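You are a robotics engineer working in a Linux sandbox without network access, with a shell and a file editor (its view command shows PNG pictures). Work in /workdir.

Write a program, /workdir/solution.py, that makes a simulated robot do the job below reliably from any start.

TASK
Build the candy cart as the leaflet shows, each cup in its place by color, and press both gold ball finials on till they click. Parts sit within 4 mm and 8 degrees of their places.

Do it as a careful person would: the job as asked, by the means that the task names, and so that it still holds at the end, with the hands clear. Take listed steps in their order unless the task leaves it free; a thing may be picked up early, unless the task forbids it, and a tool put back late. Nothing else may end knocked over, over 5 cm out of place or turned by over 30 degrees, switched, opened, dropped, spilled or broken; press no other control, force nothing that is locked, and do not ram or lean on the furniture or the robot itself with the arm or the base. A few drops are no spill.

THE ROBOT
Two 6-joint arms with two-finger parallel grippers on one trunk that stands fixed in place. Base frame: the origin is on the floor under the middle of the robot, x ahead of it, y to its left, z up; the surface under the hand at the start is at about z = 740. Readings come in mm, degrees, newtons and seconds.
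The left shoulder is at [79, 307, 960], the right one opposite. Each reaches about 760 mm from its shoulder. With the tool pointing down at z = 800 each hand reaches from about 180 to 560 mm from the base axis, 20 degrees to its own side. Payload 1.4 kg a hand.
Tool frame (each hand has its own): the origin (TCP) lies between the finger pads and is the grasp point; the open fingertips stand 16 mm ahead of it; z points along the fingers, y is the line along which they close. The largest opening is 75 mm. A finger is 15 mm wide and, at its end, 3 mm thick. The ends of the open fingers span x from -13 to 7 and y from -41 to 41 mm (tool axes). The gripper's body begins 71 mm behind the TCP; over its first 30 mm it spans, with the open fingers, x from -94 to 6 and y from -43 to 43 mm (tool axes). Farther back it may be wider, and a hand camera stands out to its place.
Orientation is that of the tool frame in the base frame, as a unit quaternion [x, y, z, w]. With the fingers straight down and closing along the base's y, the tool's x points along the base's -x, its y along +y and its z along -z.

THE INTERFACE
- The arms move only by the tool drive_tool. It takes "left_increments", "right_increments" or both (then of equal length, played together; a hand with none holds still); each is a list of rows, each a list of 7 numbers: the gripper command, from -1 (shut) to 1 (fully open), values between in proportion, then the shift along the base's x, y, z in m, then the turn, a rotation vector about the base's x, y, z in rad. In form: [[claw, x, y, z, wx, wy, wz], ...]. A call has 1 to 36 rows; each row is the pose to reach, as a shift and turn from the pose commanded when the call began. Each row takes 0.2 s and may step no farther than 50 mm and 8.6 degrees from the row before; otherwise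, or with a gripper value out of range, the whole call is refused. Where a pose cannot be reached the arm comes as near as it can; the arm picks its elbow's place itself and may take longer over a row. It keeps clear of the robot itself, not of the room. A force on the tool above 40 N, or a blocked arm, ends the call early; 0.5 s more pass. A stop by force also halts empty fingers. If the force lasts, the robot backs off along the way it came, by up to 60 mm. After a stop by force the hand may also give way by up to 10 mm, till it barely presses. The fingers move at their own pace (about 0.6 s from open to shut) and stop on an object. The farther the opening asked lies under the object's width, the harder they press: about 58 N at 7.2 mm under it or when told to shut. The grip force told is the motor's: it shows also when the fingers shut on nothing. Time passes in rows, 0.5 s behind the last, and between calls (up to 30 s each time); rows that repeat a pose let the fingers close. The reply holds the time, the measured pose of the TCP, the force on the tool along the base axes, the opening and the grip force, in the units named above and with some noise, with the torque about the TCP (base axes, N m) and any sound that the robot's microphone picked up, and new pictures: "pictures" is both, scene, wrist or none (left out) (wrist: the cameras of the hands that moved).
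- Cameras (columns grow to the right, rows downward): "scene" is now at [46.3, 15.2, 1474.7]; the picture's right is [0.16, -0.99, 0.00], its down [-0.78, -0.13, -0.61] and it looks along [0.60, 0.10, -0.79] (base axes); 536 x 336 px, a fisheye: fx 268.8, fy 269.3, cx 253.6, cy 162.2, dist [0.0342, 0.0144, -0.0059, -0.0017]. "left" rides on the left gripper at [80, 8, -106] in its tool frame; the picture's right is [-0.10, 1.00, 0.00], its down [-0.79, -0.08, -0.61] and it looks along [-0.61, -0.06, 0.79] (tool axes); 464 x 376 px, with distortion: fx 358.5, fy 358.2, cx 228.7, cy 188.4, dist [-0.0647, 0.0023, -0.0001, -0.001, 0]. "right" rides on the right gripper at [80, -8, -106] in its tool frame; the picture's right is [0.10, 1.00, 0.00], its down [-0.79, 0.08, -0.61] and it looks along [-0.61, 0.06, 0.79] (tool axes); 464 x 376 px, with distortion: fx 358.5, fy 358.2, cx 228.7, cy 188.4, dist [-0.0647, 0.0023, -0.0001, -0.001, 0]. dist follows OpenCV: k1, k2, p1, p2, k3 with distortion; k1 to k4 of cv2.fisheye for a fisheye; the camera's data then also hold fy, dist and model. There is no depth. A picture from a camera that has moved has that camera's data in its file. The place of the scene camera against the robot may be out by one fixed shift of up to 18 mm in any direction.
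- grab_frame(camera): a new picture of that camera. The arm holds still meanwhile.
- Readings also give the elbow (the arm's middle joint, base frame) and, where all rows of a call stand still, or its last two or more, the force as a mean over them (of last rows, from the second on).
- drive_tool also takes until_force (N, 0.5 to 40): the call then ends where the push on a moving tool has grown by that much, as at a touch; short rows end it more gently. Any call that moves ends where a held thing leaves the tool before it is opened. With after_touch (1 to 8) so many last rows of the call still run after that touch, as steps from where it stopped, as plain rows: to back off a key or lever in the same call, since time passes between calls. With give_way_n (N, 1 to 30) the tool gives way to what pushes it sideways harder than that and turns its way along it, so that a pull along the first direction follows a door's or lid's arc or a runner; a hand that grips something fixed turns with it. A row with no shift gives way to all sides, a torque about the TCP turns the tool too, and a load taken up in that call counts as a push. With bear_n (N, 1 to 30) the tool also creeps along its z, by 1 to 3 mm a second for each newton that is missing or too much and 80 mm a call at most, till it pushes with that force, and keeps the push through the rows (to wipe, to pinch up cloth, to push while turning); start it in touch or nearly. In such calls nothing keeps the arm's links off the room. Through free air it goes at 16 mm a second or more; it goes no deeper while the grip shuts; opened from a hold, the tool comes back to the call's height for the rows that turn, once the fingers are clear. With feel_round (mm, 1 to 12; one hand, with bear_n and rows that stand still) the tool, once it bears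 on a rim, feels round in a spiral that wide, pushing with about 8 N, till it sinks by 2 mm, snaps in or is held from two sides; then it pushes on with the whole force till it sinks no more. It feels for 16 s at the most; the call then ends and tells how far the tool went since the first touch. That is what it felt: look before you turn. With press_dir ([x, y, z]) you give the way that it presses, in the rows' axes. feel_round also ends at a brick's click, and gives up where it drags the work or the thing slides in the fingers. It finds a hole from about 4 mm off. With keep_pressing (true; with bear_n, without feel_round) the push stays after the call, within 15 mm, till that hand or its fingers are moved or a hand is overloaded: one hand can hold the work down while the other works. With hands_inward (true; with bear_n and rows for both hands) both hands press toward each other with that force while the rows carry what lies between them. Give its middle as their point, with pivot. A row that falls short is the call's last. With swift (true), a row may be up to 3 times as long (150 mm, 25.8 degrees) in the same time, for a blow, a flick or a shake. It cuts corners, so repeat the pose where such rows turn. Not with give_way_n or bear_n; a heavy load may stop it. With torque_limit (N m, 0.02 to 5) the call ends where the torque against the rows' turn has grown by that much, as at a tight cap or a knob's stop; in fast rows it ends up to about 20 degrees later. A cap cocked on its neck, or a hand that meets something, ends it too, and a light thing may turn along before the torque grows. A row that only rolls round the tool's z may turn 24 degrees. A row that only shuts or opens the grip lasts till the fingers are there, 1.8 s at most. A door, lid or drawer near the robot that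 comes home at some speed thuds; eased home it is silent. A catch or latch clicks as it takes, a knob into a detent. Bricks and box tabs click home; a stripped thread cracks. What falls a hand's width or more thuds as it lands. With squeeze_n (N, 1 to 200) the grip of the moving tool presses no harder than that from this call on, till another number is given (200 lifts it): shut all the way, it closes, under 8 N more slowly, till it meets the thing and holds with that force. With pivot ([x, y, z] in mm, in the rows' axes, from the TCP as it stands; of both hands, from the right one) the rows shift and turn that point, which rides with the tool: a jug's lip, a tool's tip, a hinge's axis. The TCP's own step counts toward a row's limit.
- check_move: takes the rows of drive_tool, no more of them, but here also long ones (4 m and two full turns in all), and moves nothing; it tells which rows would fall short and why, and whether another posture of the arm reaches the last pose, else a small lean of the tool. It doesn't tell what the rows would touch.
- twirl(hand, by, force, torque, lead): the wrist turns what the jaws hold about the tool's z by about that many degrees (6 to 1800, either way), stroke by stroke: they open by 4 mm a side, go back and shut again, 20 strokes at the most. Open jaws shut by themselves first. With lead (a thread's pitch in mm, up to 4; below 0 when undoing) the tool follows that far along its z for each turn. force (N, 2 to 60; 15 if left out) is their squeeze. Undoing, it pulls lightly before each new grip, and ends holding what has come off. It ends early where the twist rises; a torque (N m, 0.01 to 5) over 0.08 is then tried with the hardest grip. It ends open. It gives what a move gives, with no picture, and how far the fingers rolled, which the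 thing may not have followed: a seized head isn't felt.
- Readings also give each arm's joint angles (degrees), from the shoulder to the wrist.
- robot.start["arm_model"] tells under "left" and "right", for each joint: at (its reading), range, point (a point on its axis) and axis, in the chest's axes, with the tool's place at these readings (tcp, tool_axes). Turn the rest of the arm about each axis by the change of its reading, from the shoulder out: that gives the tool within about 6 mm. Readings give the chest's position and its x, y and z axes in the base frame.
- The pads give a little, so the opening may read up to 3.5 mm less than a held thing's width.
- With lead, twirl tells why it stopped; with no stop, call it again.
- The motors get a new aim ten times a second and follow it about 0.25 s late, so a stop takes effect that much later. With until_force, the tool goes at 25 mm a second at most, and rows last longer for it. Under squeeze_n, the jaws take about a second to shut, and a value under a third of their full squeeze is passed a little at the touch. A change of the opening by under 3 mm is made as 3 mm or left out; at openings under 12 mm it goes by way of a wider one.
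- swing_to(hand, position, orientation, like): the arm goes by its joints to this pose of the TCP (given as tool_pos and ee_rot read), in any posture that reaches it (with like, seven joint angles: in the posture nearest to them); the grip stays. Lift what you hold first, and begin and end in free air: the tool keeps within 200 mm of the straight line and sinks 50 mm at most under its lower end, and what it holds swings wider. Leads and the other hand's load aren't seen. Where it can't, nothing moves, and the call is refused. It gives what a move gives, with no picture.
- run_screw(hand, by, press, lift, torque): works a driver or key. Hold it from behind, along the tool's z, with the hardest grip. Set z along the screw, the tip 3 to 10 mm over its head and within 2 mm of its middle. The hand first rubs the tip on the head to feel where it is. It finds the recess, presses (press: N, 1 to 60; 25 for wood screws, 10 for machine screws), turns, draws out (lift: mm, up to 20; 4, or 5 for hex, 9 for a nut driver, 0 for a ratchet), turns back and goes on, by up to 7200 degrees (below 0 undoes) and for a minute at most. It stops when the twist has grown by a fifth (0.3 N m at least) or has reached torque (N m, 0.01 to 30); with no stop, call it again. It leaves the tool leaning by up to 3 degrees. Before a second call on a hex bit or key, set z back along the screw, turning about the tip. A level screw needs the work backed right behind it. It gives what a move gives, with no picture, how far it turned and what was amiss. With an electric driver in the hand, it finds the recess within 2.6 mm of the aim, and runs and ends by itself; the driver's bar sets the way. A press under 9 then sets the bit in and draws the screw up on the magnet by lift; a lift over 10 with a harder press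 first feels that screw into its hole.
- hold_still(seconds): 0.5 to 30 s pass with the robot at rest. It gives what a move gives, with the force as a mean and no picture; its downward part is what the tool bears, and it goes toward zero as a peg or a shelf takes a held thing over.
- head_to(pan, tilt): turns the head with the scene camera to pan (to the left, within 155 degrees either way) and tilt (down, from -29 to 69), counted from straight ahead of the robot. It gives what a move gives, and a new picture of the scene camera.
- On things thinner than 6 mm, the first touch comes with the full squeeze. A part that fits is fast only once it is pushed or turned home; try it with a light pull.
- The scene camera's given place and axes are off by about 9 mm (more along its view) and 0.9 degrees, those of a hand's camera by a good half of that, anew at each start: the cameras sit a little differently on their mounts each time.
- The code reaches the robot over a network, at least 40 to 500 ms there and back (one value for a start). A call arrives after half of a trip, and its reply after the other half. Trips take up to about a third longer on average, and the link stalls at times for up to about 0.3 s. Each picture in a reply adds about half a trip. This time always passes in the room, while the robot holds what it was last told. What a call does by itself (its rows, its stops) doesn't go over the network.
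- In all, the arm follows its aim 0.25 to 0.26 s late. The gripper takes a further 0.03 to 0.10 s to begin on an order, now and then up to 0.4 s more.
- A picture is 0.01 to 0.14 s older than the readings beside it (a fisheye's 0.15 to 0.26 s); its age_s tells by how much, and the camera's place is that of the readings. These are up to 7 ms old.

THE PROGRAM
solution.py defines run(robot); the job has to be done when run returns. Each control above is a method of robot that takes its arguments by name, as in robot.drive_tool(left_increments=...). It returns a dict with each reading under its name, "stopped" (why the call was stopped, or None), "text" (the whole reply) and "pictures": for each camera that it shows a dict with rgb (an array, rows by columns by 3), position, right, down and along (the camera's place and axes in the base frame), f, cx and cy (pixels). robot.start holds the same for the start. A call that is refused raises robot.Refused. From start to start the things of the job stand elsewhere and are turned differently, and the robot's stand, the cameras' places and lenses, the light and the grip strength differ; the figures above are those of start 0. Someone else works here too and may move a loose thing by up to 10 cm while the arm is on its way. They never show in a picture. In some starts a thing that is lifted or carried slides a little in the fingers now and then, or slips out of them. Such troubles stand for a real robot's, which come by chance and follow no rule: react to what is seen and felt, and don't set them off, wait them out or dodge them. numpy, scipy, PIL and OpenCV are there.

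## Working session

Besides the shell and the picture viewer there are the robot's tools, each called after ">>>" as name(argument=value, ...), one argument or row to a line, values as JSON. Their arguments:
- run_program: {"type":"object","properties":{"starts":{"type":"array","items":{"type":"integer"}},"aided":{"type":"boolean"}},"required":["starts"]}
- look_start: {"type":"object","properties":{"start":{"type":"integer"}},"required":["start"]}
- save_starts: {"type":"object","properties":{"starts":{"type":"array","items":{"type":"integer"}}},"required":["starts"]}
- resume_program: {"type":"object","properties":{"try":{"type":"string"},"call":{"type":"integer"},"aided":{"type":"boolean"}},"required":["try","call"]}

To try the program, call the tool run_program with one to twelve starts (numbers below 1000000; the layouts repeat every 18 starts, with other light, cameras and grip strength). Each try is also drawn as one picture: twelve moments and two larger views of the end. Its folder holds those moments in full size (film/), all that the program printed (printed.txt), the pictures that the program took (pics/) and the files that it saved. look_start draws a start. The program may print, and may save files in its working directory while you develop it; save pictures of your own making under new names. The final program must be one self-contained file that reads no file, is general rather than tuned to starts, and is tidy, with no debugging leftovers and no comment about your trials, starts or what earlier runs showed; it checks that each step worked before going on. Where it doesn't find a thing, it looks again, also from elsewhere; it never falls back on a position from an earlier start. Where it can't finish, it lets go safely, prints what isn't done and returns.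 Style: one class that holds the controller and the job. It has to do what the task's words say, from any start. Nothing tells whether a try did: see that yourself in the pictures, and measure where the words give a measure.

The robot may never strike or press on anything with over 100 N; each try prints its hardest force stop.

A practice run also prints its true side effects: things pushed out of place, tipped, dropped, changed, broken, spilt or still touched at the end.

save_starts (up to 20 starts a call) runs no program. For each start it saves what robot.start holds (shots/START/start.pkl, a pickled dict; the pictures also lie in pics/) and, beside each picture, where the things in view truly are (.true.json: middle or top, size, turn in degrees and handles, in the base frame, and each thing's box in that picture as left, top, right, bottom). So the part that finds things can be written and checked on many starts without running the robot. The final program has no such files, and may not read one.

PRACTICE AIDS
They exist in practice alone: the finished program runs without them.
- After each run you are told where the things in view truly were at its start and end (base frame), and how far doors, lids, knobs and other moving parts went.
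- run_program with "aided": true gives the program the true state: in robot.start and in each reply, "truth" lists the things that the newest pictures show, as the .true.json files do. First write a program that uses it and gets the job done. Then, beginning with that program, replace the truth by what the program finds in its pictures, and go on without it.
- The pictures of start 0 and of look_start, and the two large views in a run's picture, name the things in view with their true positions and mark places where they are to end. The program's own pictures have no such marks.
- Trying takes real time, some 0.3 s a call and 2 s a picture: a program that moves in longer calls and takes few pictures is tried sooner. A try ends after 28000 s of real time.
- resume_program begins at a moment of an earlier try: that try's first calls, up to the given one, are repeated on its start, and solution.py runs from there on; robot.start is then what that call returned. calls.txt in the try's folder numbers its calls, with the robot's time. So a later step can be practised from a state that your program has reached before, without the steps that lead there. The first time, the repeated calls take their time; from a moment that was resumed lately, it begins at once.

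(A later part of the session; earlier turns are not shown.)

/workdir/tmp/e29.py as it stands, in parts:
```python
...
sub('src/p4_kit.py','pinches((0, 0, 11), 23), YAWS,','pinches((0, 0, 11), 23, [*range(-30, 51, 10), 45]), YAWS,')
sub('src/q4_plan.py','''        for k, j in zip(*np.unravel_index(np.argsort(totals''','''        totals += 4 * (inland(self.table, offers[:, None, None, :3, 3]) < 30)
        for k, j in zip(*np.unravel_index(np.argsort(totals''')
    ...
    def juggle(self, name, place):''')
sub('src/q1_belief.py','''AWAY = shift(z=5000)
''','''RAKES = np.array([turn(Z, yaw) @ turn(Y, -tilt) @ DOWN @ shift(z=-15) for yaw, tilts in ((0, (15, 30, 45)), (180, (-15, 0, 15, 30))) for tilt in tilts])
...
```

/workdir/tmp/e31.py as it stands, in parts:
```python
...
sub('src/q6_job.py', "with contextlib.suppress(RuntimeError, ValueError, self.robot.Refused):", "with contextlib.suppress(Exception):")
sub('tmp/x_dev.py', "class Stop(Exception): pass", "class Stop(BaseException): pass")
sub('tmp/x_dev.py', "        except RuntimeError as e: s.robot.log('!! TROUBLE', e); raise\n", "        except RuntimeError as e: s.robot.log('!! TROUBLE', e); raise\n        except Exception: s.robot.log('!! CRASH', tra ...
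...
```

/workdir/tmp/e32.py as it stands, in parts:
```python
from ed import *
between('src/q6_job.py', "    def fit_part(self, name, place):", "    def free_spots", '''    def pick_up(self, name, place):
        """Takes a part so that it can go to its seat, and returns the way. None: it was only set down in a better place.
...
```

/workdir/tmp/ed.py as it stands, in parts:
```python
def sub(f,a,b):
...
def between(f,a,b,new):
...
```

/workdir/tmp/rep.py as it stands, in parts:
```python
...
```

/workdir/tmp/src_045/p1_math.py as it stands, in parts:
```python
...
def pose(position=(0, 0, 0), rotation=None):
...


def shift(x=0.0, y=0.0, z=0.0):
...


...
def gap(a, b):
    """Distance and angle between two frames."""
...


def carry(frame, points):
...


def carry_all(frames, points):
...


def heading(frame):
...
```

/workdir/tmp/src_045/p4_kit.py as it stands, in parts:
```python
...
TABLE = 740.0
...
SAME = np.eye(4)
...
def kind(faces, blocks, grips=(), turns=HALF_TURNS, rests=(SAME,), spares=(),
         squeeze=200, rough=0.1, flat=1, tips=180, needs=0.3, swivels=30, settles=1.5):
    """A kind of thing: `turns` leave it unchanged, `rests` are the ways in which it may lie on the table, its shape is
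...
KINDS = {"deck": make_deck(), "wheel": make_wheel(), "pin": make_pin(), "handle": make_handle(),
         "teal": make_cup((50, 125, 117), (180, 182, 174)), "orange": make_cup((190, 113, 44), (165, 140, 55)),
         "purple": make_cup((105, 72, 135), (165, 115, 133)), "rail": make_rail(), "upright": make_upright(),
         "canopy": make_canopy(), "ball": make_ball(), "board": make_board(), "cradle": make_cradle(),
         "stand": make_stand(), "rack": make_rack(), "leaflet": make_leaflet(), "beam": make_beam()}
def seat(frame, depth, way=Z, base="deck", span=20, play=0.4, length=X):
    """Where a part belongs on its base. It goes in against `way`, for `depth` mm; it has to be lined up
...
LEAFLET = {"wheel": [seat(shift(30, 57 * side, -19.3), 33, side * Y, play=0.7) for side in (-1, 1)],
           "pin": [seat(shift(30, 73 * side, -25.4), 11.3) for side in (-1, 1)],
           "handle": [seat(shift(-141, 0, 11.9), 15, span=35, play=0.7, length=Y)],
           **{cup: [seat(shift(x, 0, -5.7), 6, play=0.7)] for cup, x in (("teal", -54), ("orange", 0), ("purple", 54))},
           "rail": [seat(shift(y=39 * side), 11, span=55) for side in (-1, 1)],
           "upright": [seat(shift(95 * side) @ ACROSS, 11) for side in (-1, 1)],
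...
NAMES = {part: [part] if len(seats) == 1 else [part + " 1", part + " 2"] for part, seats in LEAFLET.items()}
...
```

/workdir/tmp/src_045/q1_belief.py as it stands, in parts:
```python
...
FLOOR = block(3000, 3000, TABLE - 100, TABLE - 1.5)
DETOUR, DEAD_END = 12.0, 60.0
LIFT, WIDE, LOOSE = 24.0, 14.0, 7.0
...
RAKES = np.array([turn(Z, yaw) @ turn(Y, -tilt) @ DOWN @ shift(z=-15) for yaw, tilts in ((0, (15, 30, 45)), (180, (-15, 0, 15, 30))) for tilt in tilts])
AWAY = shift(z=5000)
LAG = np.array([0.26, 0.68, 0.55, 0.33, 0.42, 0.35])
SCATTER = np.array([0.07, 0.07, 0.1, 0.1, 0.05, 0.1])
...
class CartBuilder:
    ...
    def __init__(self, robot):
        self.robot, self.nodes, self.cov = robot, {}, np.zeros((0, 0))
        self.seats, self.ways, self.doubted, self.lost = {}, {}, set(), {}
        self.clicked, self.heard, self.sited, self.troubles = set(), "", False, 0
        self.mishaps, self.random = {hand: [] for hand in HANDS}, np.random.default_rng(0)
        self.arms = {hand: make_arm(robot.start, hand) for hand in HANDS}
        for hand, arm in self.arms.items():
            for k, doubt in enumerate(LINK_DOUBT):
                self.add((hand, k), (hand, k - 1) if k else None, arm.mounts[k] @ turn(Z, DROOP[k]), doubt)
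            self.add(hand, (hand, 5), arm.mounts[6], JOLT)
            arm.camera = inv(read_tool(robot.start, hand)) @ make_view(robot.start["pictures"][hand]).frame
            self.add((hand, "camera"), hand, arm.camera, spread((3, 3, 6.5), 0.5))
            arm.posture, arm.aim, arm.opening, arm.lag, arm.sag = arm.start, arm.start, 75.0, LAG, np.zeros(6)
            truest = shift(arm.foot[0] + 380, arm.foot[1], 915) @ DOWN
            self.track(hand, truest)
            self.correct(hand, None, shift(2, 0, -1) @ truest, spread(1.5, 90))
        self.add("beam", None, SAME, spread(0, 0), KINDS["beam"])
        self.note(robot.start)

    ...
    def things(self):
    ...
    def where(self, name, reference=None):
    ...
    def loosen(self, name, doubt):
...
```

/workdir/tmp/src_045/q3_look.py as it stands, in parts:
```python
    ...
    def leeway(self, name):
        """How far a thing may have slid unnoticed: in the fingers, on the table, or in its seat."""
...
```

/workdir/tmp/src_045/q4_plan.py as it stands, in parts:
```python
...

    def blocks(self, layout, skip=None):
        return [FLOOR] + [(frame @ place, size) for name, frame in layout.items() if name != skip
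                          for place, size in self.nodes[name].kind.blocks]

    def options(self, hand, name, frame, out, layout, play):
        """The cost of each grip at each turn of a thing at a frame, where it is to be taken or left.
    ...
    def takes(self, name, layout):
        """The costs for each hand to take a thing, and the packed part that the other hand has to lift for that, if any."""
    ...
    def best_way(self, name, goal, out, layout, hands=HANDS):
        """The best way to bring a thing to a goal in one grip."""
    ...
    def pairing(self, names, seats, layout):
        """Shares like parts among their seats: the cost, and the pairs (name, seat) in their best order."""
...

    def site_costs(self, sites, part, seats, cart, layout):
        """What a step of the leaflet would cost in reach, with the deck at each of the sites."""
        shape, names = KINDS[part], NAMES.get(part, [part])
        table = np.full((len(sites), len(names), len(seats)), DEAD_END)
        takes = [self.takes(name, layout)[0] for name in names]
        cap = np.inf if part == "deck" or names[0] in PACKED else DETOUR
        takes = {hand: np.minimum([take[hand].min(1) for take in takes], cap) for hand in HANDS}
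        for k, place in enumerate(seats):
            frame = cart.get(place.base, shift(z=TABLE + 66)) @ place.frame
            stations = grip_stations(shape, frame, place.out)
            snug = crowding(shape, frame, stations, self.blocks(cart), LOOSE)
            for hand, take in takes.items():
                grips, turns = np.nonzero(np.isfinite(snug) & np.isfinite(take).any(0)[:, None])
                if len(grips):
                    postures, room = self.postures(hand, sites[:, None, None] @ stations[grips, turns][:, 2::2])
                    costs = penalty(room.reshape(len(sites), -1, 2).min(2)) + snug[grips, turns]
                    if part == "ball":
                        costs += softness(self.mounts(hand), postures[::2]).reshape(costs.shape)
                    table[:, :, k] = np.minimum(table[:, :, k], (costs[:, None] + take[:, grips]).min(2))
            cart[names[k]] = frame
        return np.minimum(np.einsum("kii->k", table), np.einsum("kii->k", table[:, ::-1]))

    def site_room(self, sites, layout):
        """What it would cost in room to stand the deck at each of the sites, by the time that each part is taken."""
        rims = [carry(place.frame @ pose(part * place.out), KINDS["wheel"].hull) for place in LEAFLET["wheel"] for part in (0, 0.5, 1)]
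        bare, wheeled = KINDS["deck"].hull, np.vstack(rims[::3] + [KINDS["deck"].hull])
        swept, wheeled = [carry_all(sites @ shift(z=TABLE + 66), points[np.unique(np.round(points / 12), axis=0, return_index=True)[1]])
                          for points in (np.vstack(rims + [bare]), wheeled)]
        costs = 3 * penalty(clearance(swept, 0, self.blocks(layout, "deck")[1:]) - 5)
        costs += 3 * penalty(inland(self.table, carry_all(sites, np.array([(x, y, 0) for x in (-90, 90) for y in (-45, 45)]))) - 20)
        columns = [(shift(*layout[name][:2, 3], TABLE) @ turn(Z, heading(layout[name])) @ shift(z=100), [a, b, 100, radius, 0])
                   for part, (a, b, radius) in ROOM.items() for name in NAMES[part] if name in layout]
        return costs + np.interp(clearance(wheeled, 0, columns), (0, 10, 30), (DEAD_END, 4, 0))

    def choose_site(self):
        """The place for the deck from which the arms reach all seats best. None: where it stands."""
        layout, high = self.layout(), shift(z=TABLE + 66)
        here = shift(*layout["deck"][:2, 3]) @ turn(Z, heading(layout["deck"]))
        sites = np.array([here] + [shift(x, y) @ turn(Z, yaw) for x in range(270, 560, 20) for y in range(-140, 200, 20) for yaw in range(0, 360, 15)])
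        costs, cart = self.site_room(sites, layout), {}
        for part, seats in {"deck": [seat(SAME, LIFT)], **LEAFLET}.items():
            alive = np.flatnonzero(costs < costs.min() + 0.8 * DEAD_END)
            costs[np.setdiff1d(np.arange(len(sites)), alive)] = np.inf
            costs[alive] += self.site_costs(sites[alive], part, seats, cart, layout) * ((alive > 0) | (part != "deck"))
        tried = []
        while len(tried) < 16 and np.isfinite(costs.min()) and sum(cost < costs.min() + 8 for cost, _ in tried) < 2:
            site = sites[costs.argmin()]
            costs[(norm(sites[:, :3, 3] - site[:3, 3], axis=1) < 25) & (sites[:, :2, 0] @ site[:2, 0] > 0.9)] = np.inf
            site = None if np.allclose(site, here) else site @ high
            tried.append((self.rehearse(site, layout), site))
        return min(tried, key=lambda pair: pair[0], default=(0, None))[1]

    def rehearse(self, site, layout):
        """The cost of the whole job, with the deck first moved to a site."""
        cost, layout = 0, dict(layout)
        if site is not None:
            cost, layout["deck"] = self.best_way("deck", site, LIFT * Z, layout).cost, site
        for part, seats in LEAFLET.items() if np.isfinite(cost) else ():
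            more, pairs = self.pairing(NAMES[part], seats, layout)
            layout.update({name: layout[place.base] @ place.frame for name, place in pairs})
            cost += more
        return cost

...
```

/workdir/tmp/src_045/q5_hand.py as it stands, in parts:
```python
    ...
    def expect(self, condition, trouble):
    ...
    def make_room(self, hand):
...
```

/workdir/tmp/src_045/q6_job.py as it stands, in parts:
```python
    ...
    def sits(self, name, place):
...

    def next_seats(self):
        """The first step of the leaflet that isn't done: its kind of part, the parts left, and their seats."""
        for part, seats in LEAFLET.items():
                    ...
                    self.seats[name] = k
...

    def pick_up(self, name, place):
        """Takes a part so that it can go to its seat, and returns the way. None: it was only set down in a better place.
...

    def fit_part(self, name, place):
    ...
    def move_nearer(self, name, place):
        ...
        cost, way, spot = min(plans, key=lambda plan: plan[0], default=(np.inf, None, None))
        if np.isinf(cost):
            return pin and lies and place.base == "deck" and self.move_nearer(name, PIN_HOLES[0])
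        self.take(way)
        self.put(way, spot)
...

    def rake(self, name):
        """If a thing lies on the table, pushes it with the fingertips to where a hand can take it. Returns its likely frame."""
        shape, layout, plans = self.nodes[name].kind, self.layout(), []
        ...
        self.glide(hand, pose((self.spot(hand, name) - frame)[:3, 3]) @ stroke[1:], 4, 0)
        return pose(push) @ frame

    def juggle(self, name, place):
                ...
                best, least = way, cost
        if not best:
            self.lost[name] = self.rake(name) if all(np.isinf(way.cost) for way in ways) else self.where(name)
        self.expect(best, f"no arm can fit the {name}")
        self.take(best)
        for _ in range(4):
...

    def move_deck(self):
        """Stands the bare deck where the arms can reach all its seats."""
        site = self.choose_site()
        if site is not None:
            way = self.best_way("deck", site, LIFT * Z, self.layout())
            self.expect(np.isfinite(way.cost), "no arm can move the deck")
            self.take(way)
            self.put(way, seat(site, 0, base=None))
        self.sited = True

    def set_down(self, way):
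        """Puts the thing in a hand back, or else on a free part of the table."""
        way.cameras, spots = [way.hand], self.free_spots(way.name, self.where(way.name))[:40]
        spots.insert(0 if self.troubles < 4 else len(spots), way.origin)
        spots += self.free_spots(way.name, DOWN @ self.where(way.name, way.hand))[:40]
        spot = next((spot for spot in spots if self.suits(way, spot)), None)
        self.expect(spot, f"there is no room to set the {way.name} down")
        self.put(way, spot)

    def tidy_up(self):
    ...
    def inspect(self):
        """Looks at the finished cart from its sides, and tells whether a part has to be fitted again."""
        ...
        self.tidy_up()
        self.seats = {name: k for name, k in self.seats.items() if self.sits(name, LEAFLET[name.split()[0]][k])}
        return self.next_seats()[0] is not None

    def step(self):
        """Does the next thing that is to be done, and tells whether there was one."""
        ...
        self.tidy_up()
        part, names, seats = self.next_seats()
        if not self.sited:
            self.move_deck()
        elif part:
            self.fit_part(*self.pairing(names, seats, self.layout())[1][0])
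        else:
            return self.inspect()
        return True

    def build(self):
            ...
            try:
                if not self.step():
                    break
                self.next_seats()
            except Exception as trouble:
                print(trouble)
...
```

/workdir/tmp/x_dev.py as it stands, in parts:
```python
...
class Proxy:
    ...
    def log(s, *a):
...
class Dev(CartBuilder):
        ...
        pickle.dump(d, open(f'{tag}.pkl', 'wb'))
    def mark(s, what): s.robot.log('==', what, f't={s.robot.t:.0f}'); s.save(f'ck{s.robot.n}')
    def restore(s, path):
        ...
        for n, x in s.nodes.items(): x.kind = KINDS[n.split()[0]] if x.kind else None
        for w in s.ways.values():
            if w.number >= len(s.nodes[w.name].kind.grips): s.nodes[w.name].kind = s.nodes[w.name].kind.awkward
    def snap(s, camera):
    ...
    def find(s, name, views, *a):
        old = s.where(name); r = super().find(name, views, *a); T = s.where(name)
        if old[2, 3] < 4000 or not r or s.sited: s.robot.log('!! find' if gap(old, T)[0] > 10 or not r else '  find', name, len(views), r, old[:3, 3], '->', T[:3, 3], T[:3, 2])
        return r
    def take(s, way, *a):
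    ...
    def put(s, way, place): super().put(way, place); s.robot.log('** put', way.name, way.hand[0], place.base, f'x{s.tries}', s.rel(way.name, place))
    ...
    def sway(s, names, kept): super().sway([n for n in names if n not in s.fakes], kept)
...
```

```bash
cd /workdir/tmp; python3 rep.py 046 | cut -c1-200 | grep -v "no arm can" | grep -v "pin 1 4 True" | uniq -f1 | head -50; grep -v look ../runs/046_start112/dbg.txt | cut -c1-170 | head -32
```

```text
046_start112 dec>No 
   [54] find deck 2 True [489.4 161. 806. ] -> [449.1 151. 806. ] [0. 0. 1.]
   [54] TROUBLE something near the wheel 1 has moved
   whe whe4 pin3 
   [242] at pin 1 None [367.5 123.9 754.5] x [1. 0. 0.] y [-0. 1. -0.] z [-0. 0. 1.]
    real 1046 cpu 242
046_start113 dec>No whe whe pin pin han tea ora pur rai rai2 upr2 upr can click bal click bal2 boa  real 1500 cpu 197
046_start114 dec>No whe whe2 pin pin han tea ora pur rai rai upr upr2 can click bal click bal2 boa2  real 1639 cpu 216
046_start115 dec>No whe2 whe pin2 pin2 han 
   [266] stopped in row 8 (right hand): the held thing left the tool {'heard': 'thud'} ['heard: thud']
   [266] TROUBLE the right arm was held up
   [285] find teal 4 True [ 0. 0. 5000.] -> [ 487.7 -111.6 740. ] [0. 0. 1.]
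   [285] at teal None [ 487.7 -111.6 757. ] x [ 1. 0. -0.] y [-0. 1. -0.] z [0. 0. 1.]
   tea ora pur rai rai2 upr upr can click bal click bal boa2  real 1801 cpu 213
046_start116 dec>No whe whe pin4 pin>st pin han tea ora pur rai2 rai upr upr can click bal click bal boa2  real 1528 cpu 198
046_start117 dec>No whe3 whe pin>st3 pin2 pin2 han2 tea ora pur2 rai rai upr2 upr can2 
   [645] stopped in row 7 (right hand): the held thing left the tool
   [645] TROUBLE the ball 1 slipped out of the fingers
   [664] find ball 1 4 True [ 0. 0. 5000.] -> [ 411.1 -402.7 740. ] [-0. 0. 1.]
   [664] at ball 1 None [ 411.1 -402.7 751. ] x [1. 0. 0.] y [-0. 1. -0.] z [-0. 0. 1.]
   click bal click bal boa2  real 2042 cpu 226
[0] == step survey t=0
[30]   find rack 12 True [344.9 403.6 758. ] -> [344.9 403.6 758. ] [0. 0. 1.]
[30]   find deck 12 True [499.2 133.2 806. ] -> [499.2 133.2 806. ] [0. 0. 1.]
[30]   find canopy 12 True [ 525.3 -199.4  757.3] -> [ 525.3 -199.4  757.3] [0. 0. 1.]
[30]  take deck left #20 w17 cost 0.9 tilt 20 at [496.  106.7 816.7]
[43]   held 18.4 [-0.9 -0.   0.7  0.2 -0.8 -0.1]
[50] ** put deck l None x0 [-0.5  1.3 -0.   0.2]
[50] == step wheel t=106
[50]  take wheel 1 left #2 w6 cost 1.4 tilt 12 at [345.9 328.7 828.3]
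[54] !! find deck 2 True [489.4 161.  806. ] -> [449.1 151.  806. ] [0. 0. 1.]
[54] !! TROUBLE something near the wheel 1 has moved
[54] == step wheel t=111
[54]  take wheel 1 left #1 w6 cost 1.4 tilt 8 at [346.9 347.5 835.6]
[63]   held 5.3 [ 0.1  0.   0.3  0.1 -0.6 -0.2]
[72]   adv 29.0 [ -0.4 -35.5  -0.1   0.5] -> [  0.3 -28.7  -0.1   0. ] 28.7
[74]   adv 24.0 [  0.3 -28.7  -0.1   0. ] -> [ -0.2 -23.6  -0.2   0.1] 23.6
[76]   adv -2.0 [ -0.2 -23.6  -0.2   0.1] -> [ 0.   0.  -0.   0.6] -0.0
[77]   in hand [ 0.4  0.   0.4  0.1 -1.4 -0. ]
[81] ** put wheel 1 l deck x1 [ 0.5 -0.1  0.   0. ]
[81] == step wheel t=152
[81]  take wheel 2 left #2 w6 cost 1.4 tilt 32 at [346.6 448.  834.3]
[91]   held 5.1 [ 0.6  0.  -1.5  0.2 -0.1 -0.2]
[99]   adv 29.0 [-0.3 35.6  0.5  0.1] -> [ 0.4 32.6  0.8  0.6] 32.6
[118]   swing wheel 2 1.8 1 [-1.3 34.5  1.1  0.1] -> [-1.  32.6  1.5  0.4]
[120]   adv 29.0 [-1.  32.6  1.5  0.4] -> [-0.5 33.2  1.5  0.5] 33.2
[123]   watch ['left', 'right'] [434.8 -92.8 839.7] [-0.   0.8 -0.6]
[136]   swing wheel 2 1.8 2 [ 1.4 36.1 -1.4  0.5] -> [ 6.5 28.5 -1.2  1.2]
[139]   adv 29.0 [ 6.5 28.5 -1.2  1.2] -> [ 5.3 33.4 -1.7  0.9] 33.4
[154]   swing wheel 2 1.8 3 [-0.5 35.8 -0.3  0.2] -> [ 3.5 23.2 -0.4  1.7]
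[157]   adv 29.0 [ 3.5 23.2 -0.4  1.7] -> [-0.2 24.5 -0.4  0.8] 24.5
[160]   adv 24.0 [-0.2 24.5 -0.4  0.8] -> [ 0.1 24.4 -0.3  0.2] 24.4
[163]   adv -2.0 [ 0.1 24.4 -0.3  0.2] -> [ 0.1  0.1 -0.4  0.2] 0.1
```

View /workdir/runs/046_start112/film.png

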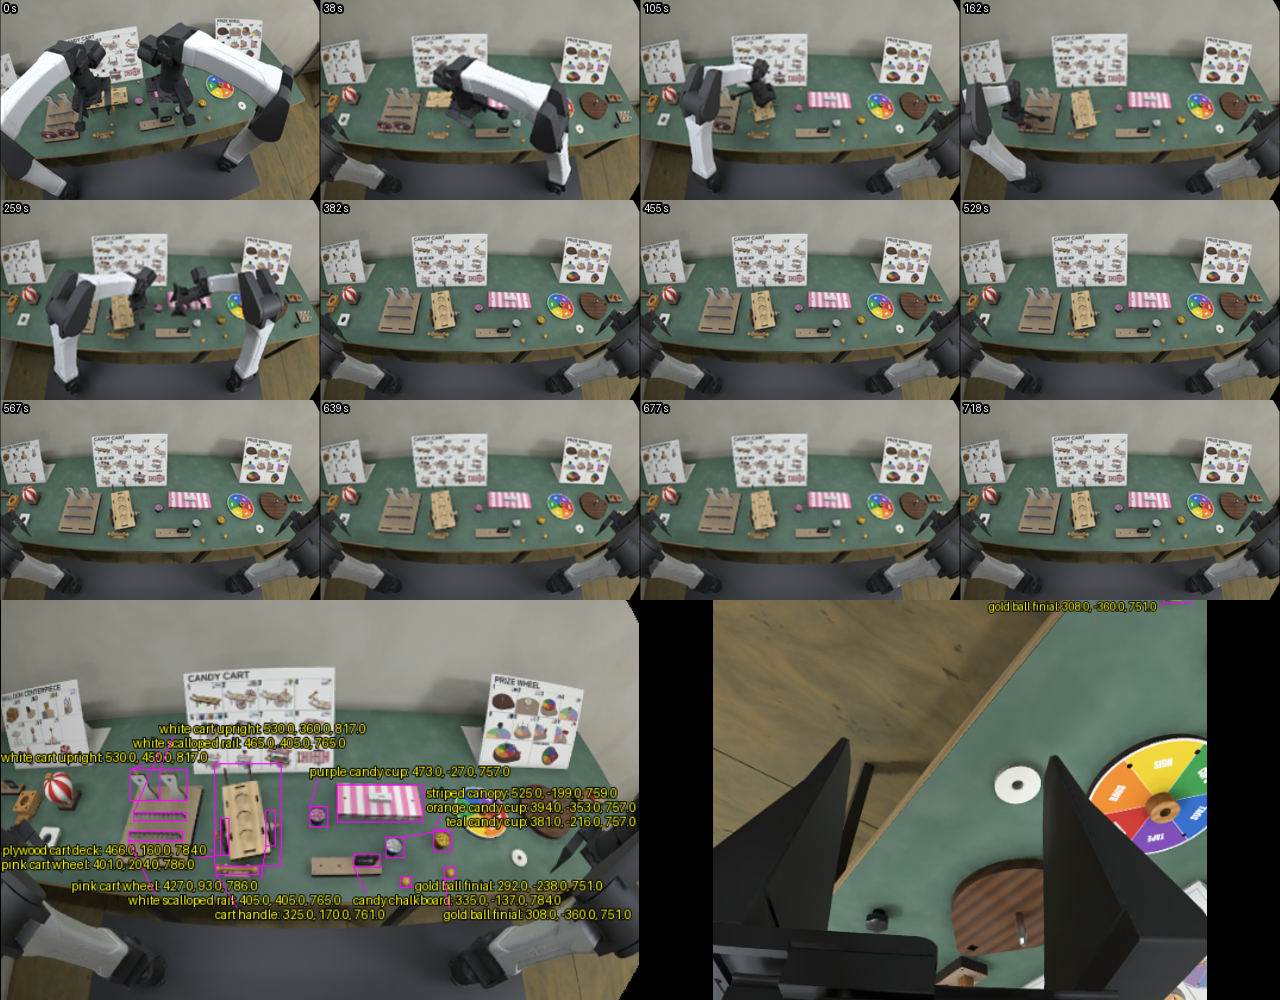

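```bash
cd /workdir/runs; for d in 03[4-8]_* 04[56]_*; do grep -H -E "TROUBLE" $d/dbg.txt | grep -v "no arm can" | head -2 | sed 's/.dbg.txt//; s/!! TROUBLE//'; done | cut -c1-110; ls -d 03[4-8]_* 04[56]_* | wc -l
```

```text
034_start54:[351]  the pin 1 won't go in
034_start57:[60]  the pin 2 is nowhere to be seen
034_start57:[148]  the left arm was held up
034_start58:[871]  the left arm was held up
035_start62:[145]  the pin 1 isn't where it was
035_start62:[162]  the pin 1 isn't where it was
035_start63:[270]  the right arm has no free way
035_start64:[601]  the right arm has no free way
035_start65:[616]  the right arm can't reach
035_start65:[617]  the right arm has no free way
036_start67:[356]  the pin 1 won't go in
036_start68:[60]  the pin 2 is nowhere to be seen
036_start68:[90]  the pin 2 is nowhere to be seen
036_start69:[464]  the pin 2 won't go in
036_start69:[508]  the pin 2 isn't where it was
037_start72:[340]  the board won't go in
037_start72:[342]  the right arm has no free way
037_start80:[33]  the deck isn't where it was
037_start85:[585]  the ball 2 isn't where it was
037_start88:[33]  the deck isn't where it was
038_start105:[260]  the right arm was held up
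038_start105:[605]  the right arm was held up
038_start92:[651]  the right arm was held up
045_start108:[33]  the deck isn't where it was
045_start110:[49]  the left arm was held up
045_start111:[33]  the deck isn't where it was
046_start112:[54]  something near the wheel 1 has moved
046_start115:[266]  the right arm was held up
046_start117:[645]  the ball 1 slipped out of the fingers
42
```

```bash
cd /workdir/runs; grep -E "^\[(58|59|60)[0-9]\]" 037_start85/dbg.txt | cut -c1-170 | head -12; grep -H "!! find" 03[4-8]_*/dbg.txt 04[56]_*/dbg.txt | grep True | grep -v "5000" | sed 's/.dbg.txt//' | cut -c1-130; grep -E "^\[(4[3-9]|5[0-4])\]" 046_start112/dbg.txt | cut -c1-200; sed -n 43,54p 046_start112/calls.txt
```

```text
[581]  look r canopy:0.80/1266/4/2.0 ball 1:0.77/56/0/0.8
[581] ** put ball 1 r canopy x1 [-0.3  0.1 -0.3  0.6]
[581] == step ball t=990
[581]  take ball 2 left #5 w23 cost 3.4 tilt 20 at [ 345.5 -158.   758.4]
[585]  look l ball 2:0.03/54/0/0.5 ball 2:0.04/52/4/15.1
[585] !! TROUBLE the ball 2 isn't where it was
[585] == step ball t=1008
[588]  look s deck:0.57/42/0/5.7
[599] !! find ball 2 4 True [ 347.  -160.3  739.9] -> [380.5 -88.8 740. ] [-0.  0.  1.]
[599] !! at ball 2 None [380.5 -88.8 751. ] x [ 1. -0.  0.] y [ 0.  1. -0.] z [-0.  0.  1.]
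[599]  take ball 2 left #5 w23 cost 3.2 tilt 20 at [378.6 -86.9 758.5]
[602]  look l ball 2:0.78/55/0/0.8
036_start68:[305] !! find pin 2 4 True [ 326.2 -200.3  740. ] -> [ 312.3 -198.2  746.3] [1.  0.1 0. ]
036_start68:[586] !! find canopy 3 True [ 574.3 -429.3  757.3] -> [ 622.8 -410.   757.3] [-0.  0.  1.]
036_start69:[489] !! find pin 2 4 True [414.6  28.5 740. ] -> [349.6 -10.3 746.3] [ 0.9  0.5 -0. ]
036_start69:[649] !! find orange 4 True [ 518.4 -311.2  740. ] -> [ 588.2 -374.2  740. ] [-0.  0.  1.]
037_start72:[523] !! find purple 4 True [ 331.2 -220.3  739.8] -> [ 413.5 -212.9  740. ] [-0.  0.  1.]
037_start80:[46] !! find deck 4 True [552.8 143.3 806. ] -> [502.5 142.5 806. ] [-0.  0.  1.]
037_start85:[30] !! find canopy 12 True [ 519.  -330.2  757.2] -> [ 517.2 -311.2  757.3] [ 0. -0.  1.]
037_start85:[599] !! find ball 2 4 True [ 347.  -160.3  739.9] -> [380.5 -88.8 740. ] [-0.  0.  1.]
037_start88:[46] !! find deck 4 True [587.5  90.8 806. ] -> [505.4  69.1 806. ] [-0.  0.  1.]
038_start103:[30] !! find canopy 12 True [ 517.1 -332.5  757.3] -> [ 515.8 -312.   757.3] [ 0. -0.  1.]
045_start108:[46] !! find deck 4 True [364.8  -6.3 806. ] -> [405.4  55.6 806. ] [ 0. -0.  1.]
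045_start111:[46] !! find deck 4 True [499.6  94.6 806. ] -> [424.  60. 806.] [0. 0. 1.]
046_start112:[54] !! find deck 2 True [489.4 161.  806. ] -> [449.1 151.  806. ] [0. 0. 1.]
[43]  look l deck:0.82/1057/1/0.8 deck:0.82/1051/0/0.8
[43]   held 18.4 [-0.9 -0.   0.7  0.2 -0.8 -0.1]
[45]  look l deck:0.63/1058/315/0.5 deck:0.83/1080/0/1.0
[50]  look l deck:0.84/1039/1/1.9
[50] ** put deck l None x0 [-0.5  1.3 -0.   0.2]
[50] == step wheel t=106
[50]  take wheel 1 left #2 w6 cost 1.4 tilt 12 at [345.9 328.7 828.3]
[53]  look l wheel 1:0.67/151/5/3.0 deck:0.17/72/4/1.9
[54] !! find deck 2 True [489.4 161.  806. ] -> [449.1 151.  806. ] [0. 0. 1.]
[54] !! TROUBLE something near the wheel 1 has moved
[54] == step wheel t=111
[54]  take wheel 1 left #1 w6 cost 1.4 tilt 8 at [346.9 347.5 835.6]
43 95.0 s grab_frame
44 99.3 s drive_tool
45 99.3 s grab_frame
46 102.5 s drive_tool
47 103.4 s drive_tool
48 104.8 s drive_tool
49 106.4 s drive_tool
50 106.4 s grab_frame
51 108.8 s drive_tool
52 111.3 s drive_tool
53 111.3 s grab_frame
54 111.7 s grab_frame
```

```bash
cd /workdir/tmp; cat > e33.py <<'E'
from ed import *
sub('src/q1_belief.py', 'self.clicked, self.heard, self.sited, self.troubles = set(), "", False, 0', 'self.clicked, self.heard, self.site, self.troubles = set(), "", AWAY, 0')
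sub('src/q4_plan.py', '''    def blocks(self, layout, skip=None):
        return [FLOOR] + [(frame @ place, size) for name, frame in layout.items() if name != skip
''', '''    def blocks(self, layout, skip=None):
        """The table, and the things of a layout but for one and what is fitted to it."""
        skipped = self.family(skip) if skip else ()
        return [FLOOR] + [(frame @ place, size) for name, frame in layout.items() if name not in skipped
''')
sub('src/q4_plan.py', '''    def site_costs(self, sites, part, seats, cart, layout):
        """What a step of the leaflet would cost in reach, with the deck at each of the sites."""
        shape, names = KINDS[part], NAMES.get(part, [part])
        table = np.full((len(sites), len(names), len(seats)), DEAD_END)
''', '''    def site_costs(self, sites, part, names, seats, cart, layout):
        """What a step of the leaflet would cost in reach, with the deck at each of the sites."""
        shape, table = KINDS[part], np.full((len(sites), len(names), len(seats)), DEAD_END)
''')
sub('src/q4_plan.py', '''    def choose_site(self):
        """The place for the deck from which the arms reach all seats best. None: where it stands."""
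        layout, high = self.layout(), shift(z=TABLE + 66)
''', '''    def choose_site(self, layout):
        """The place for the deck from which the arms reach all seats best. None: where it stands."""
''')
sub('src/q4_plan.py', '''        for part, seats in {"deck": [seat(SAME, LIFT)], **LEAFLET}.items():''', '''        for part, names, seats in [("deck", ["deck"], [seat(SAME, LIFT)]), *self.steps_left()]:''')
sub('src/q4_plan.py', "self.site_costs(sites[alive], part, seats, cart, layout)", "self.site_costs(sites[alive], part, names, seats, cart, layout)")
sub('src/q4_plan.py', "else site @ high\n", "else site @ STANDING\n")
sub('src/q4_plan.py', "cart.get(place.base, shift(z=TABLE + 66))", "cart.get(place.base, STANDING)")
sub('src/q4_plan.py', "carry_all(sites @ shift(z=TABLE + 66), points", "carry_all(sites @ STANDING, points")
sub('src/q1_belief.py', "AWAY = shift(z=5000)\n", "STANDING, AWAY = shift(z=TABLE + 66), shift(z=5000)\n")
sub('src/q4_plan.py', '''        """The cost of the whole job, with the deck first moved to a site."""''', '''        """The cost of the rest of the job, with the deck first moved to a site."""''')
sub('src/q4_plan.py', '''self.best_way("deck", site, LIFT * Z, layout).cost, site
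        for part, seats in LEAFLET.items() if np.isfinite(cost) else ():
            more, pairs = self.pairing(NAMES[part], seats, layout)
''', '''self.best_way("deck", site, LIFT * Z, layout).cost + 2 * len(self.seats), site
        for _, names, seats in self.steps_left() if np.isfinite(cost) else ():
            more, pairs = self.pairing(names, seats, layout)
''')
between('src/q6_job.py', "    def next_seats(self):", "    def pick_up", '''    def note_seats(self):
        """Notes the parts that have come to sit in a seat."""
        for part, seats in LEAFLET.items():
            for name, (k, place) in itertools.product(NAMES[part], enumerate(seats)):
                if name not in self.seats and name not in self.lost and self.sits(name, place) and (part != "ball" or name in self.clicked):
                    self.seats[name] = k
                    self.sway([name], 0.3)

    def check_seats(self):
        """Drops the parts from the notes that have left their seats."""
        self.seats = {name: k for name, k in self.seats.items() if self.sits(name, LEAFLET[name.split()[0]][k])}

    def steps_left(self):
        """The steps of the leaflet that aren't done, each as its kind of part, the parts left, and their seats."""
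        return [(part, names, [place for k, place in enumerate(seats) if k not in map(self.seats.get, NAMES[part])])
                for part, seats in LEAFLET.items() if (names := [name for name in NAMES[part] if name not in self.seats])]

''')
sub('src/q6_job.py', '''to where a hand can take it. Returns its likely frame."""''', '''to where a hand can take it. Tells whether it did."""''')
sub('src/q6_job.py', '''        if np.isinf(cost):
            return frame
        self.make_room(hand)''', '''        if np.isinf(cost):
            return False
        self.make_room(hand)''')
sub('src/q6_job.py', "        return pose(push) @ frame\n", "        self.lost[name] = pose(push) @ frame\n        return True\n")
sub('src/q6_job.py', '''        if not best:
            self.lost[name] = self.rake(name) if all(np.isinf(way.cost) for way in ways) else self.where(name)
        self.expect(best, f"no arm can fit the {name}")
''', '''        if not best and not (all(np.isinf(way.cost) for way in ways) and self.rake(name)):
            self.lost[name], self.site = self.where(name), AWAY
        self.expect(best, f"no arm can fit the {name} from where it was")
''')
between('src/q6_job.py', "    def move_deck(self):", "    def set_down", '''    def move_deck(self):
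        """Stands the deck, with what is fitted to it, where the arms can reach all parts and seats; as long as it can still be gripped."""
        family, cart = {name: self.where(name, "deck") for name in self.family("deck")}, copy.copy(KINDS["deck"])
        cart.hull = np.vstack([carry(frame, self.nodes[name].kind.hull) for name, frame in family.items()])
        cart.blocks, self.nodes["deck"].kind = self.blocks(family)[1:], cart
        layout = {name: frame for name, frame in self.layout().items() if name == "deck" or name not in family}
        free = set(family) == {"deck", *self.seats} and np.isfinite(list(self.takes("deck", layout)[0].values())).any()
        site = self.choose_site(layout) if free else None
        if site is not None:
            way = self.best_way("deck", site, LIFT * Z, layout)
            self.expect(np.isfinite(way.cost), "no arm can move the deck")
            self.take(way)
            for name in self.seats:
                self.loosen(name, self.leeway(name) / 16)
            self.put(way, seat(site, 0, base=None))
            self.check_seats()
        self.site = self.where("deck") if site is None else site

''')
sub('src/q6_job.py', '''        self.seats = {name: k for name, k in self.seats.items() if self.sits(name, LEAFLET[name.split()[0]][k])}
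        return self.next_seats()[0] is not None
''', '''        self.check_seats()
        self.note_seats()
        return bool(self.steps_left())
''')
sub('src/q6_job.py', '''        part, names, seats = self.next_seats()
        if not self.sited:
            self.move_deck()
        elif part:
            self.fit_part(*self.pairing(names, seats, self.layout())[1][0])
        else:
            return self.inspect()
        return True
''', '''        self.note_seats()
        for name in self.things():
            self.nodes[name].kind = KINDS[name.split()[0]]
        if not self.steps_left():
            return self.inspect()
        if gap(self.site, self.where("deck"))[0] > 25:
            self.move_deck()
        else:
            self.fit_part(*self.pairing(*self.steps_left()[0][1:], self.layout())[1][0])
        self.note_seats()
        return True
''')
sub('src/q6_job.py', '''                if not self.step():
                    break
                self.next_seats()
''', '''                if not self.step():
                    break
''')
sub('tmp/x_dev.py', "or not r or s.sited:", "or not r or s.site[2, 3] < 4000:")
sub('tmp/x_dev.py', "    def mark(s, what):", "    def next_seats(s): return (s.steps_left() or [(None, [], [])])[0]\n    def choose_site(s, layout):\n        t = time.process_time(); r = super().choose_site(layout); s.robot.log('!! site' if s.seats or s.robot.n > 45 else '  site', None if r is None else (r[:2, 3], round(heading(r))), f'{time.process_time() - t:.0f}s'); return r\n    def mark(s, what):")
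sub('tmp/x_dev.py', "        for w in s.ways.values():\n", "        if 'site' not in s.__dict__: s.site = s.where('deck') if s.sited else AWAY\n        for w in s.ways.values():\n")
E
python3 e33.py && python3 build.py x_dev.py; grep -n "sited\|next_seats" ../src/*.py; cat see.py | head -30; grep "==" ../runs/046_start112/dbg.txt | head -9
```

```text
2380 lines
"""see.py run n[:name,name][@crop] ... -> /tmp/see.png : pictures of a run with the belief after each drawn in"""
from dev import *
def belief(path):
    b=CartBuilder.__new__(CartBuilder); b.mishaps={h:[] for h in HANDS}; b.__dict__.update(pickle.load(open(path,'rb')))
    for n,x in b.nodes.items(): x.kind=KINDS[n.split()[0]] if x.kind else None
    return b
def rundir(r): return glob.glob(f'/workdir/runs/{r}*')[0]
def picture(run,n,which='post'):
    d=rundir(run); r=pickle.load(open(f'{d}/pic{n}.pkl','rb')); cam=list(r['pictures'])[0]
    b=belief(f'{d}/{which}{n}.pkl' if os.path.exists(f'{d}/{which}{n}.pkl') else f'{d}/pre{n}.pkl')
    v=make_view(r['pictures'][cam]); v.camera=(cam,'camera'); v.cam=cam; v.postures={h:a.posture for h,a in b.arms.items()}
    if cam in HANDS: v.valid[int(project(v,carry(b.where(cam,v.camera),SLIDER))[1]):]=False
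    return b,v
if __name__=='__main__':
    ims=[]
    for a in sys.argv[2:]:
        a,_,crop=a.partition('@'); n,_,names=a.partition(':')
        b,v=picture(sys.argv[1],int(n)); names=names.replace('_',' ').split(',') if names else b.shown(v)
        if names==['none']: im=np.ascontiguousarray(bright(v.image)[...,::-1]); im=im if v.cam=='scene' else np.ascontiguousarray(im[::-1,::-1])
        else: im=overlay(v,b.bodies(names,v.camera),b.scenery(v,names),sc=3 if crop else 1,crop=int(crop) if crop else None,text=n,spacing=4)
        s=min(1,620/max(im.shape[:2])); ims.append(cv2.resize(im,None,fx=s,fy=s,interpolation=cv2.INTER_AREA))
    grid(ims,'/tmp/see.png',min(len(ims),3 if max(i.shape[1] for i in ims)<500 else 2))
[0] == step survey t=0
[50] == step wheel t=106
[54] == step wheel t=111
[81] == step wheel t=152
[170] == step pin t=274
[228] == step pin t=368
[228] == step pin t=368
[242] == step pin t=408
[256] == step pin t=443
```

```bash
cd /workdir/tmp; echo '{"try":"046_start112","call":228}' > cfg.json
```

```text
(no output)
```

>>> resume_program(
  try="046_start112",
  call=228,
)

```text
start 112: the program ran to its end; ended at 1385 s after 590 calls; force stops 0; side effects: none; picture: runs/047_start112/film.png
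truly, at the start (base frame, mm): plywood cart deck middle [500.0, 157.0, 784.0], turned -90.0 degrees; pink cart wheel middle [345.0, 457.0, 791.0], turned -90.0 degrees; gold axle pin middle [598.0, -44.0, 754.0], turned 90.0 degrees; white scalloped rail middle [405.0, 405.0, 765.0], turned -90.0 degrees; white cart upright middle [530.0, 450.0, 817.0], turned -90.0 degrees; pink cart wheel middle [345.0, 353.0, 791.0], turned -90.0 degrees; gold axle pin middle [366.0, 125.0, 754.0], turned -94.0 degrees; white scalloped rail middle [465.0, 405.0, 765.0], turned -90.0 degrees; white cart upright middle [530.0, 360.0, 817.0], turned -90.0 degrees; teal candy cup middle [381.0, -216.0, 757.0], turned 129.0 degrees; orange candy cup middle [394.0, -353.0, 757.0], turned -144.0 degrees; purple candy cup middle [473.0, -27.0, 757.0], turned 33.0 degrees; striped canopy middle [525.0, -199.0, 759.0], turned -92.0 degrees; candy chalkboard middle [335.0, -137.0, 784.0], turned -90.0 degrees; cart handle middle [325.0, 170.0, 761.0], turned 0.0 degrees; gold ball finial middle [292.0, -238.0, 751.0], turned -135.0 degrees
truly, at the end (base frame, mm): plywood cart deck middle [434.0, 143.0, 784.0], turned -61.0 degrees; pink cart wheel middle [509.0, 125.0, 786.0], turned -61.0 degrees; white scalloped rail middle [411.0, 104.0, 812.0], turned 119.0 degrees; white cart upright middle [492.0, 40.0, 864.0], turned -151.0 degrees; pink cart wheel middle [410.0, 69.0, 786.0], turned -61.0 degrees; white scalloped rail middle [479.0, 142.0, 812.0], turned 119.0 degrees; white cart upright middle [398.0, 206.0, 864.0], turned -150.0 degrees; teal candy cup middle [419.0, 171.0, 817.0], turned 118.0 degrees; orange candy cup middle [446.0, 123.0, 817.0], turned -105.0 degrees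; purple candy cup middle [472.0, 76.0, 817.0], turned 48.0 degrees; striped canopy middle [445.0, 123.0, 920.0], turned -60.0 degrees; candy chalkboard middle [445.0, 123.0, 965.0], turned -60.0 degrees; cart handle middle [376.0, 245.0, 818.0], turned 119.0 degrees; gold ball finial middle [399.0, 206.0, 935.0], turned -91.0 degrees; gold ball finial middle [492.0, 40.0, 935.0], turned -109.0 degrees; white bearing disc middle [335.0, -595.0, 744.0], turned -90.0 degrees
no arm can fit the pin 1 from where it was
the right arm was held up
The cart is built.
```

```bash
cd /workdir/tmp; python3 rep.py 047 | cut -c1-200; grep -E "^\[2[4-7][0-9]\]" ../runs/047_start112/dbg.txt | cut -c1-220 | head -24
```

```text
047_start112 
   [242] at pin 1 None [367.5 123.9 754.5] x [1. 0. 0.] y [-0. 1. -0.] z [-0. 0. 1.]
   [242] TROUBLE no arm can fit the pin 1 from where it was
   [256] at pin 1 None [367.5 123.9 754.5] x [1. 0. 0.] y [-0. 1. -0.] z [-0. 0. 1.]
   [256] site (array([450., 120.]), -60) 12s
   dec>No pin>st pin2 
   [368] at pin 1 deck [526.6 131.6 794.8] x [ 0.5 -0.9 -0. ] y [0.9 0.5 0. ] z [ 0. -0. 1.]
   han tea ora pur rai rai2 upr upr2 
   [611] stopped in row 5 (right hand): the held thing left the tool
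   [611] TROUBLE the right arm was held up
   [630] find canopy 4 True [ 0. 0. 5000.] -> [ 535.5 -176.6 757.3] [-0. 0. 1.]
   [630] at canopy None [ 535.5 -176.6 759.5] x [ 0. 1. -0.] y [-1. 0. -0.] z [-0. 0. 1.]
   can3 click bal click bal boa2  real 1438 cpu 158
[242]   find pin 1 4 True [367.5 123.9 740. ] -> [367.5 123.9 740. ] [-0.  0.  1.]
[242] !! at pin 1 None [367.5 123.9 754.5] x [1. 0. 0.] y [-0.  1. -0.] z [-0.  0.  1.]
[242] !! TROUBLE no arm can fit the pin 1 from where it was
[242] == step pin t=405
[245]  look s deck:0.57/187/0/3.7
[256]   find pin 1 4 True [367.5 123.9 740. ] -> [367.5 123.9 740. ] [-0.  0.  1.]
[256] !! at pin 1 None [367.5 123.9 754.5] x [1. 0. 0.] y [-0.  1. -0.] z [-0.  0.  1.]
[256] !! site (array([450., 120.]), -60) 12s
[256]  take deck left #7 w17 cost 0.9 tilt 10 at [471.1 162.1 816.4]
[259]  look l deck:0.81/1053/5/2.0
[264]  look l deck:0.83/927/35/1.9
[269]  look l deck:0.84/897/1/0.4 deck:0.80/1430/0/0.4
[269]   held 18.4 [-1.   0.  -0.3 -0.1  0.1 -0. ]
[271]  look l deck:0.84/893/0/0.1 deck:0.80/1431/0/0.1
[276]  look l deck:0.81/1514/2/2.7
[276] ** put deck l None x0 [-1.9  1.6 -0.   0.2]
[276] == step pin t=490
[276]  take pin 1 left #9 w12.7 cost 3.2 tilt 15 at [365.6 121.5 771.7]
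[279]  look l pin 1:0.77/50/2/3.6
```

View /workdir/runs/047_start112/film.png

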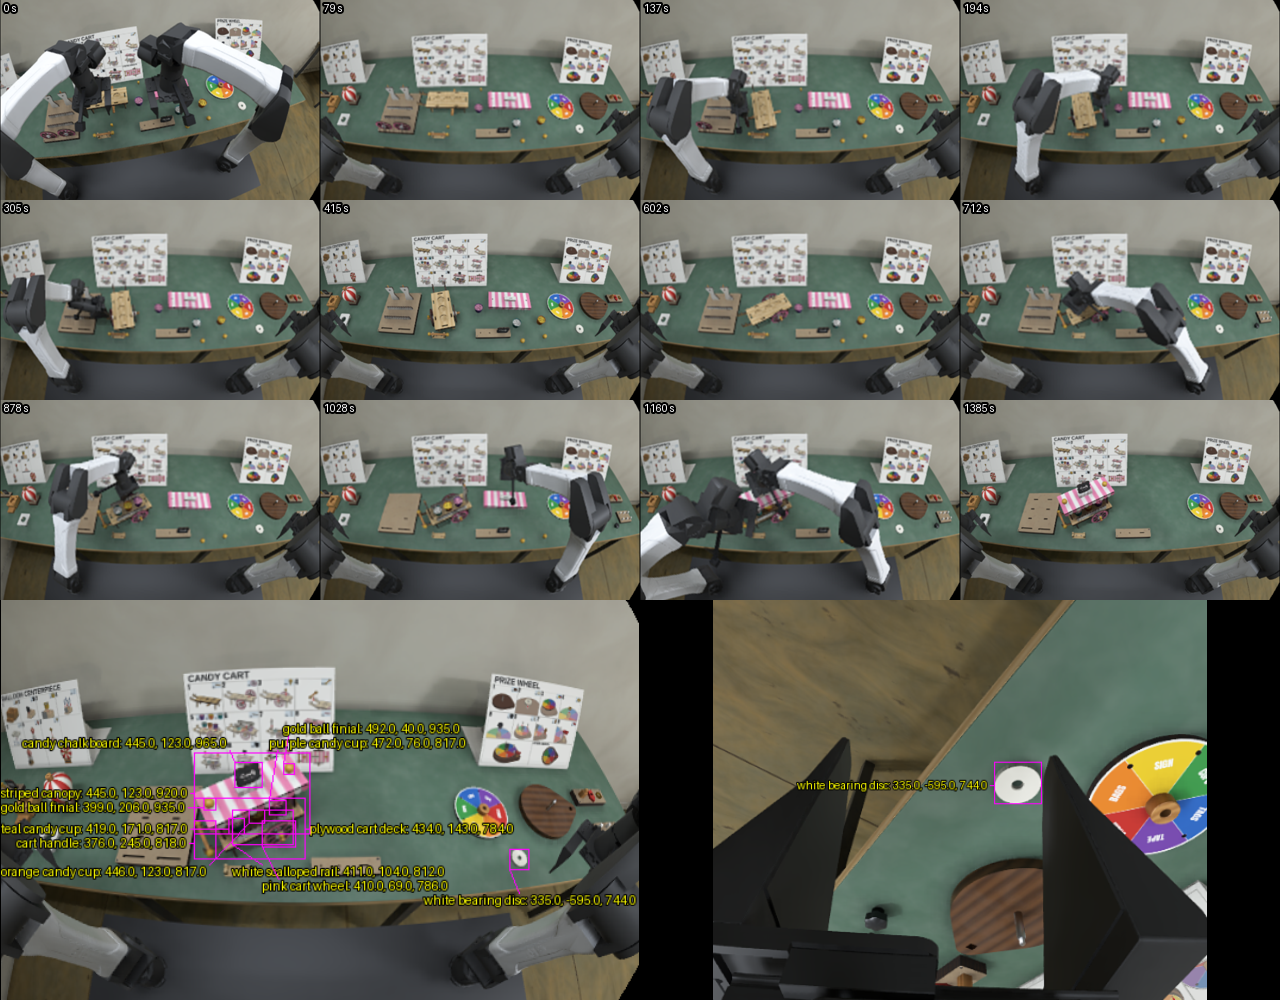

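```bash
cd /workdir/tmp; echo '{}' > cfg.json; cp -r ../src src_048
```

```text
(no output)
```

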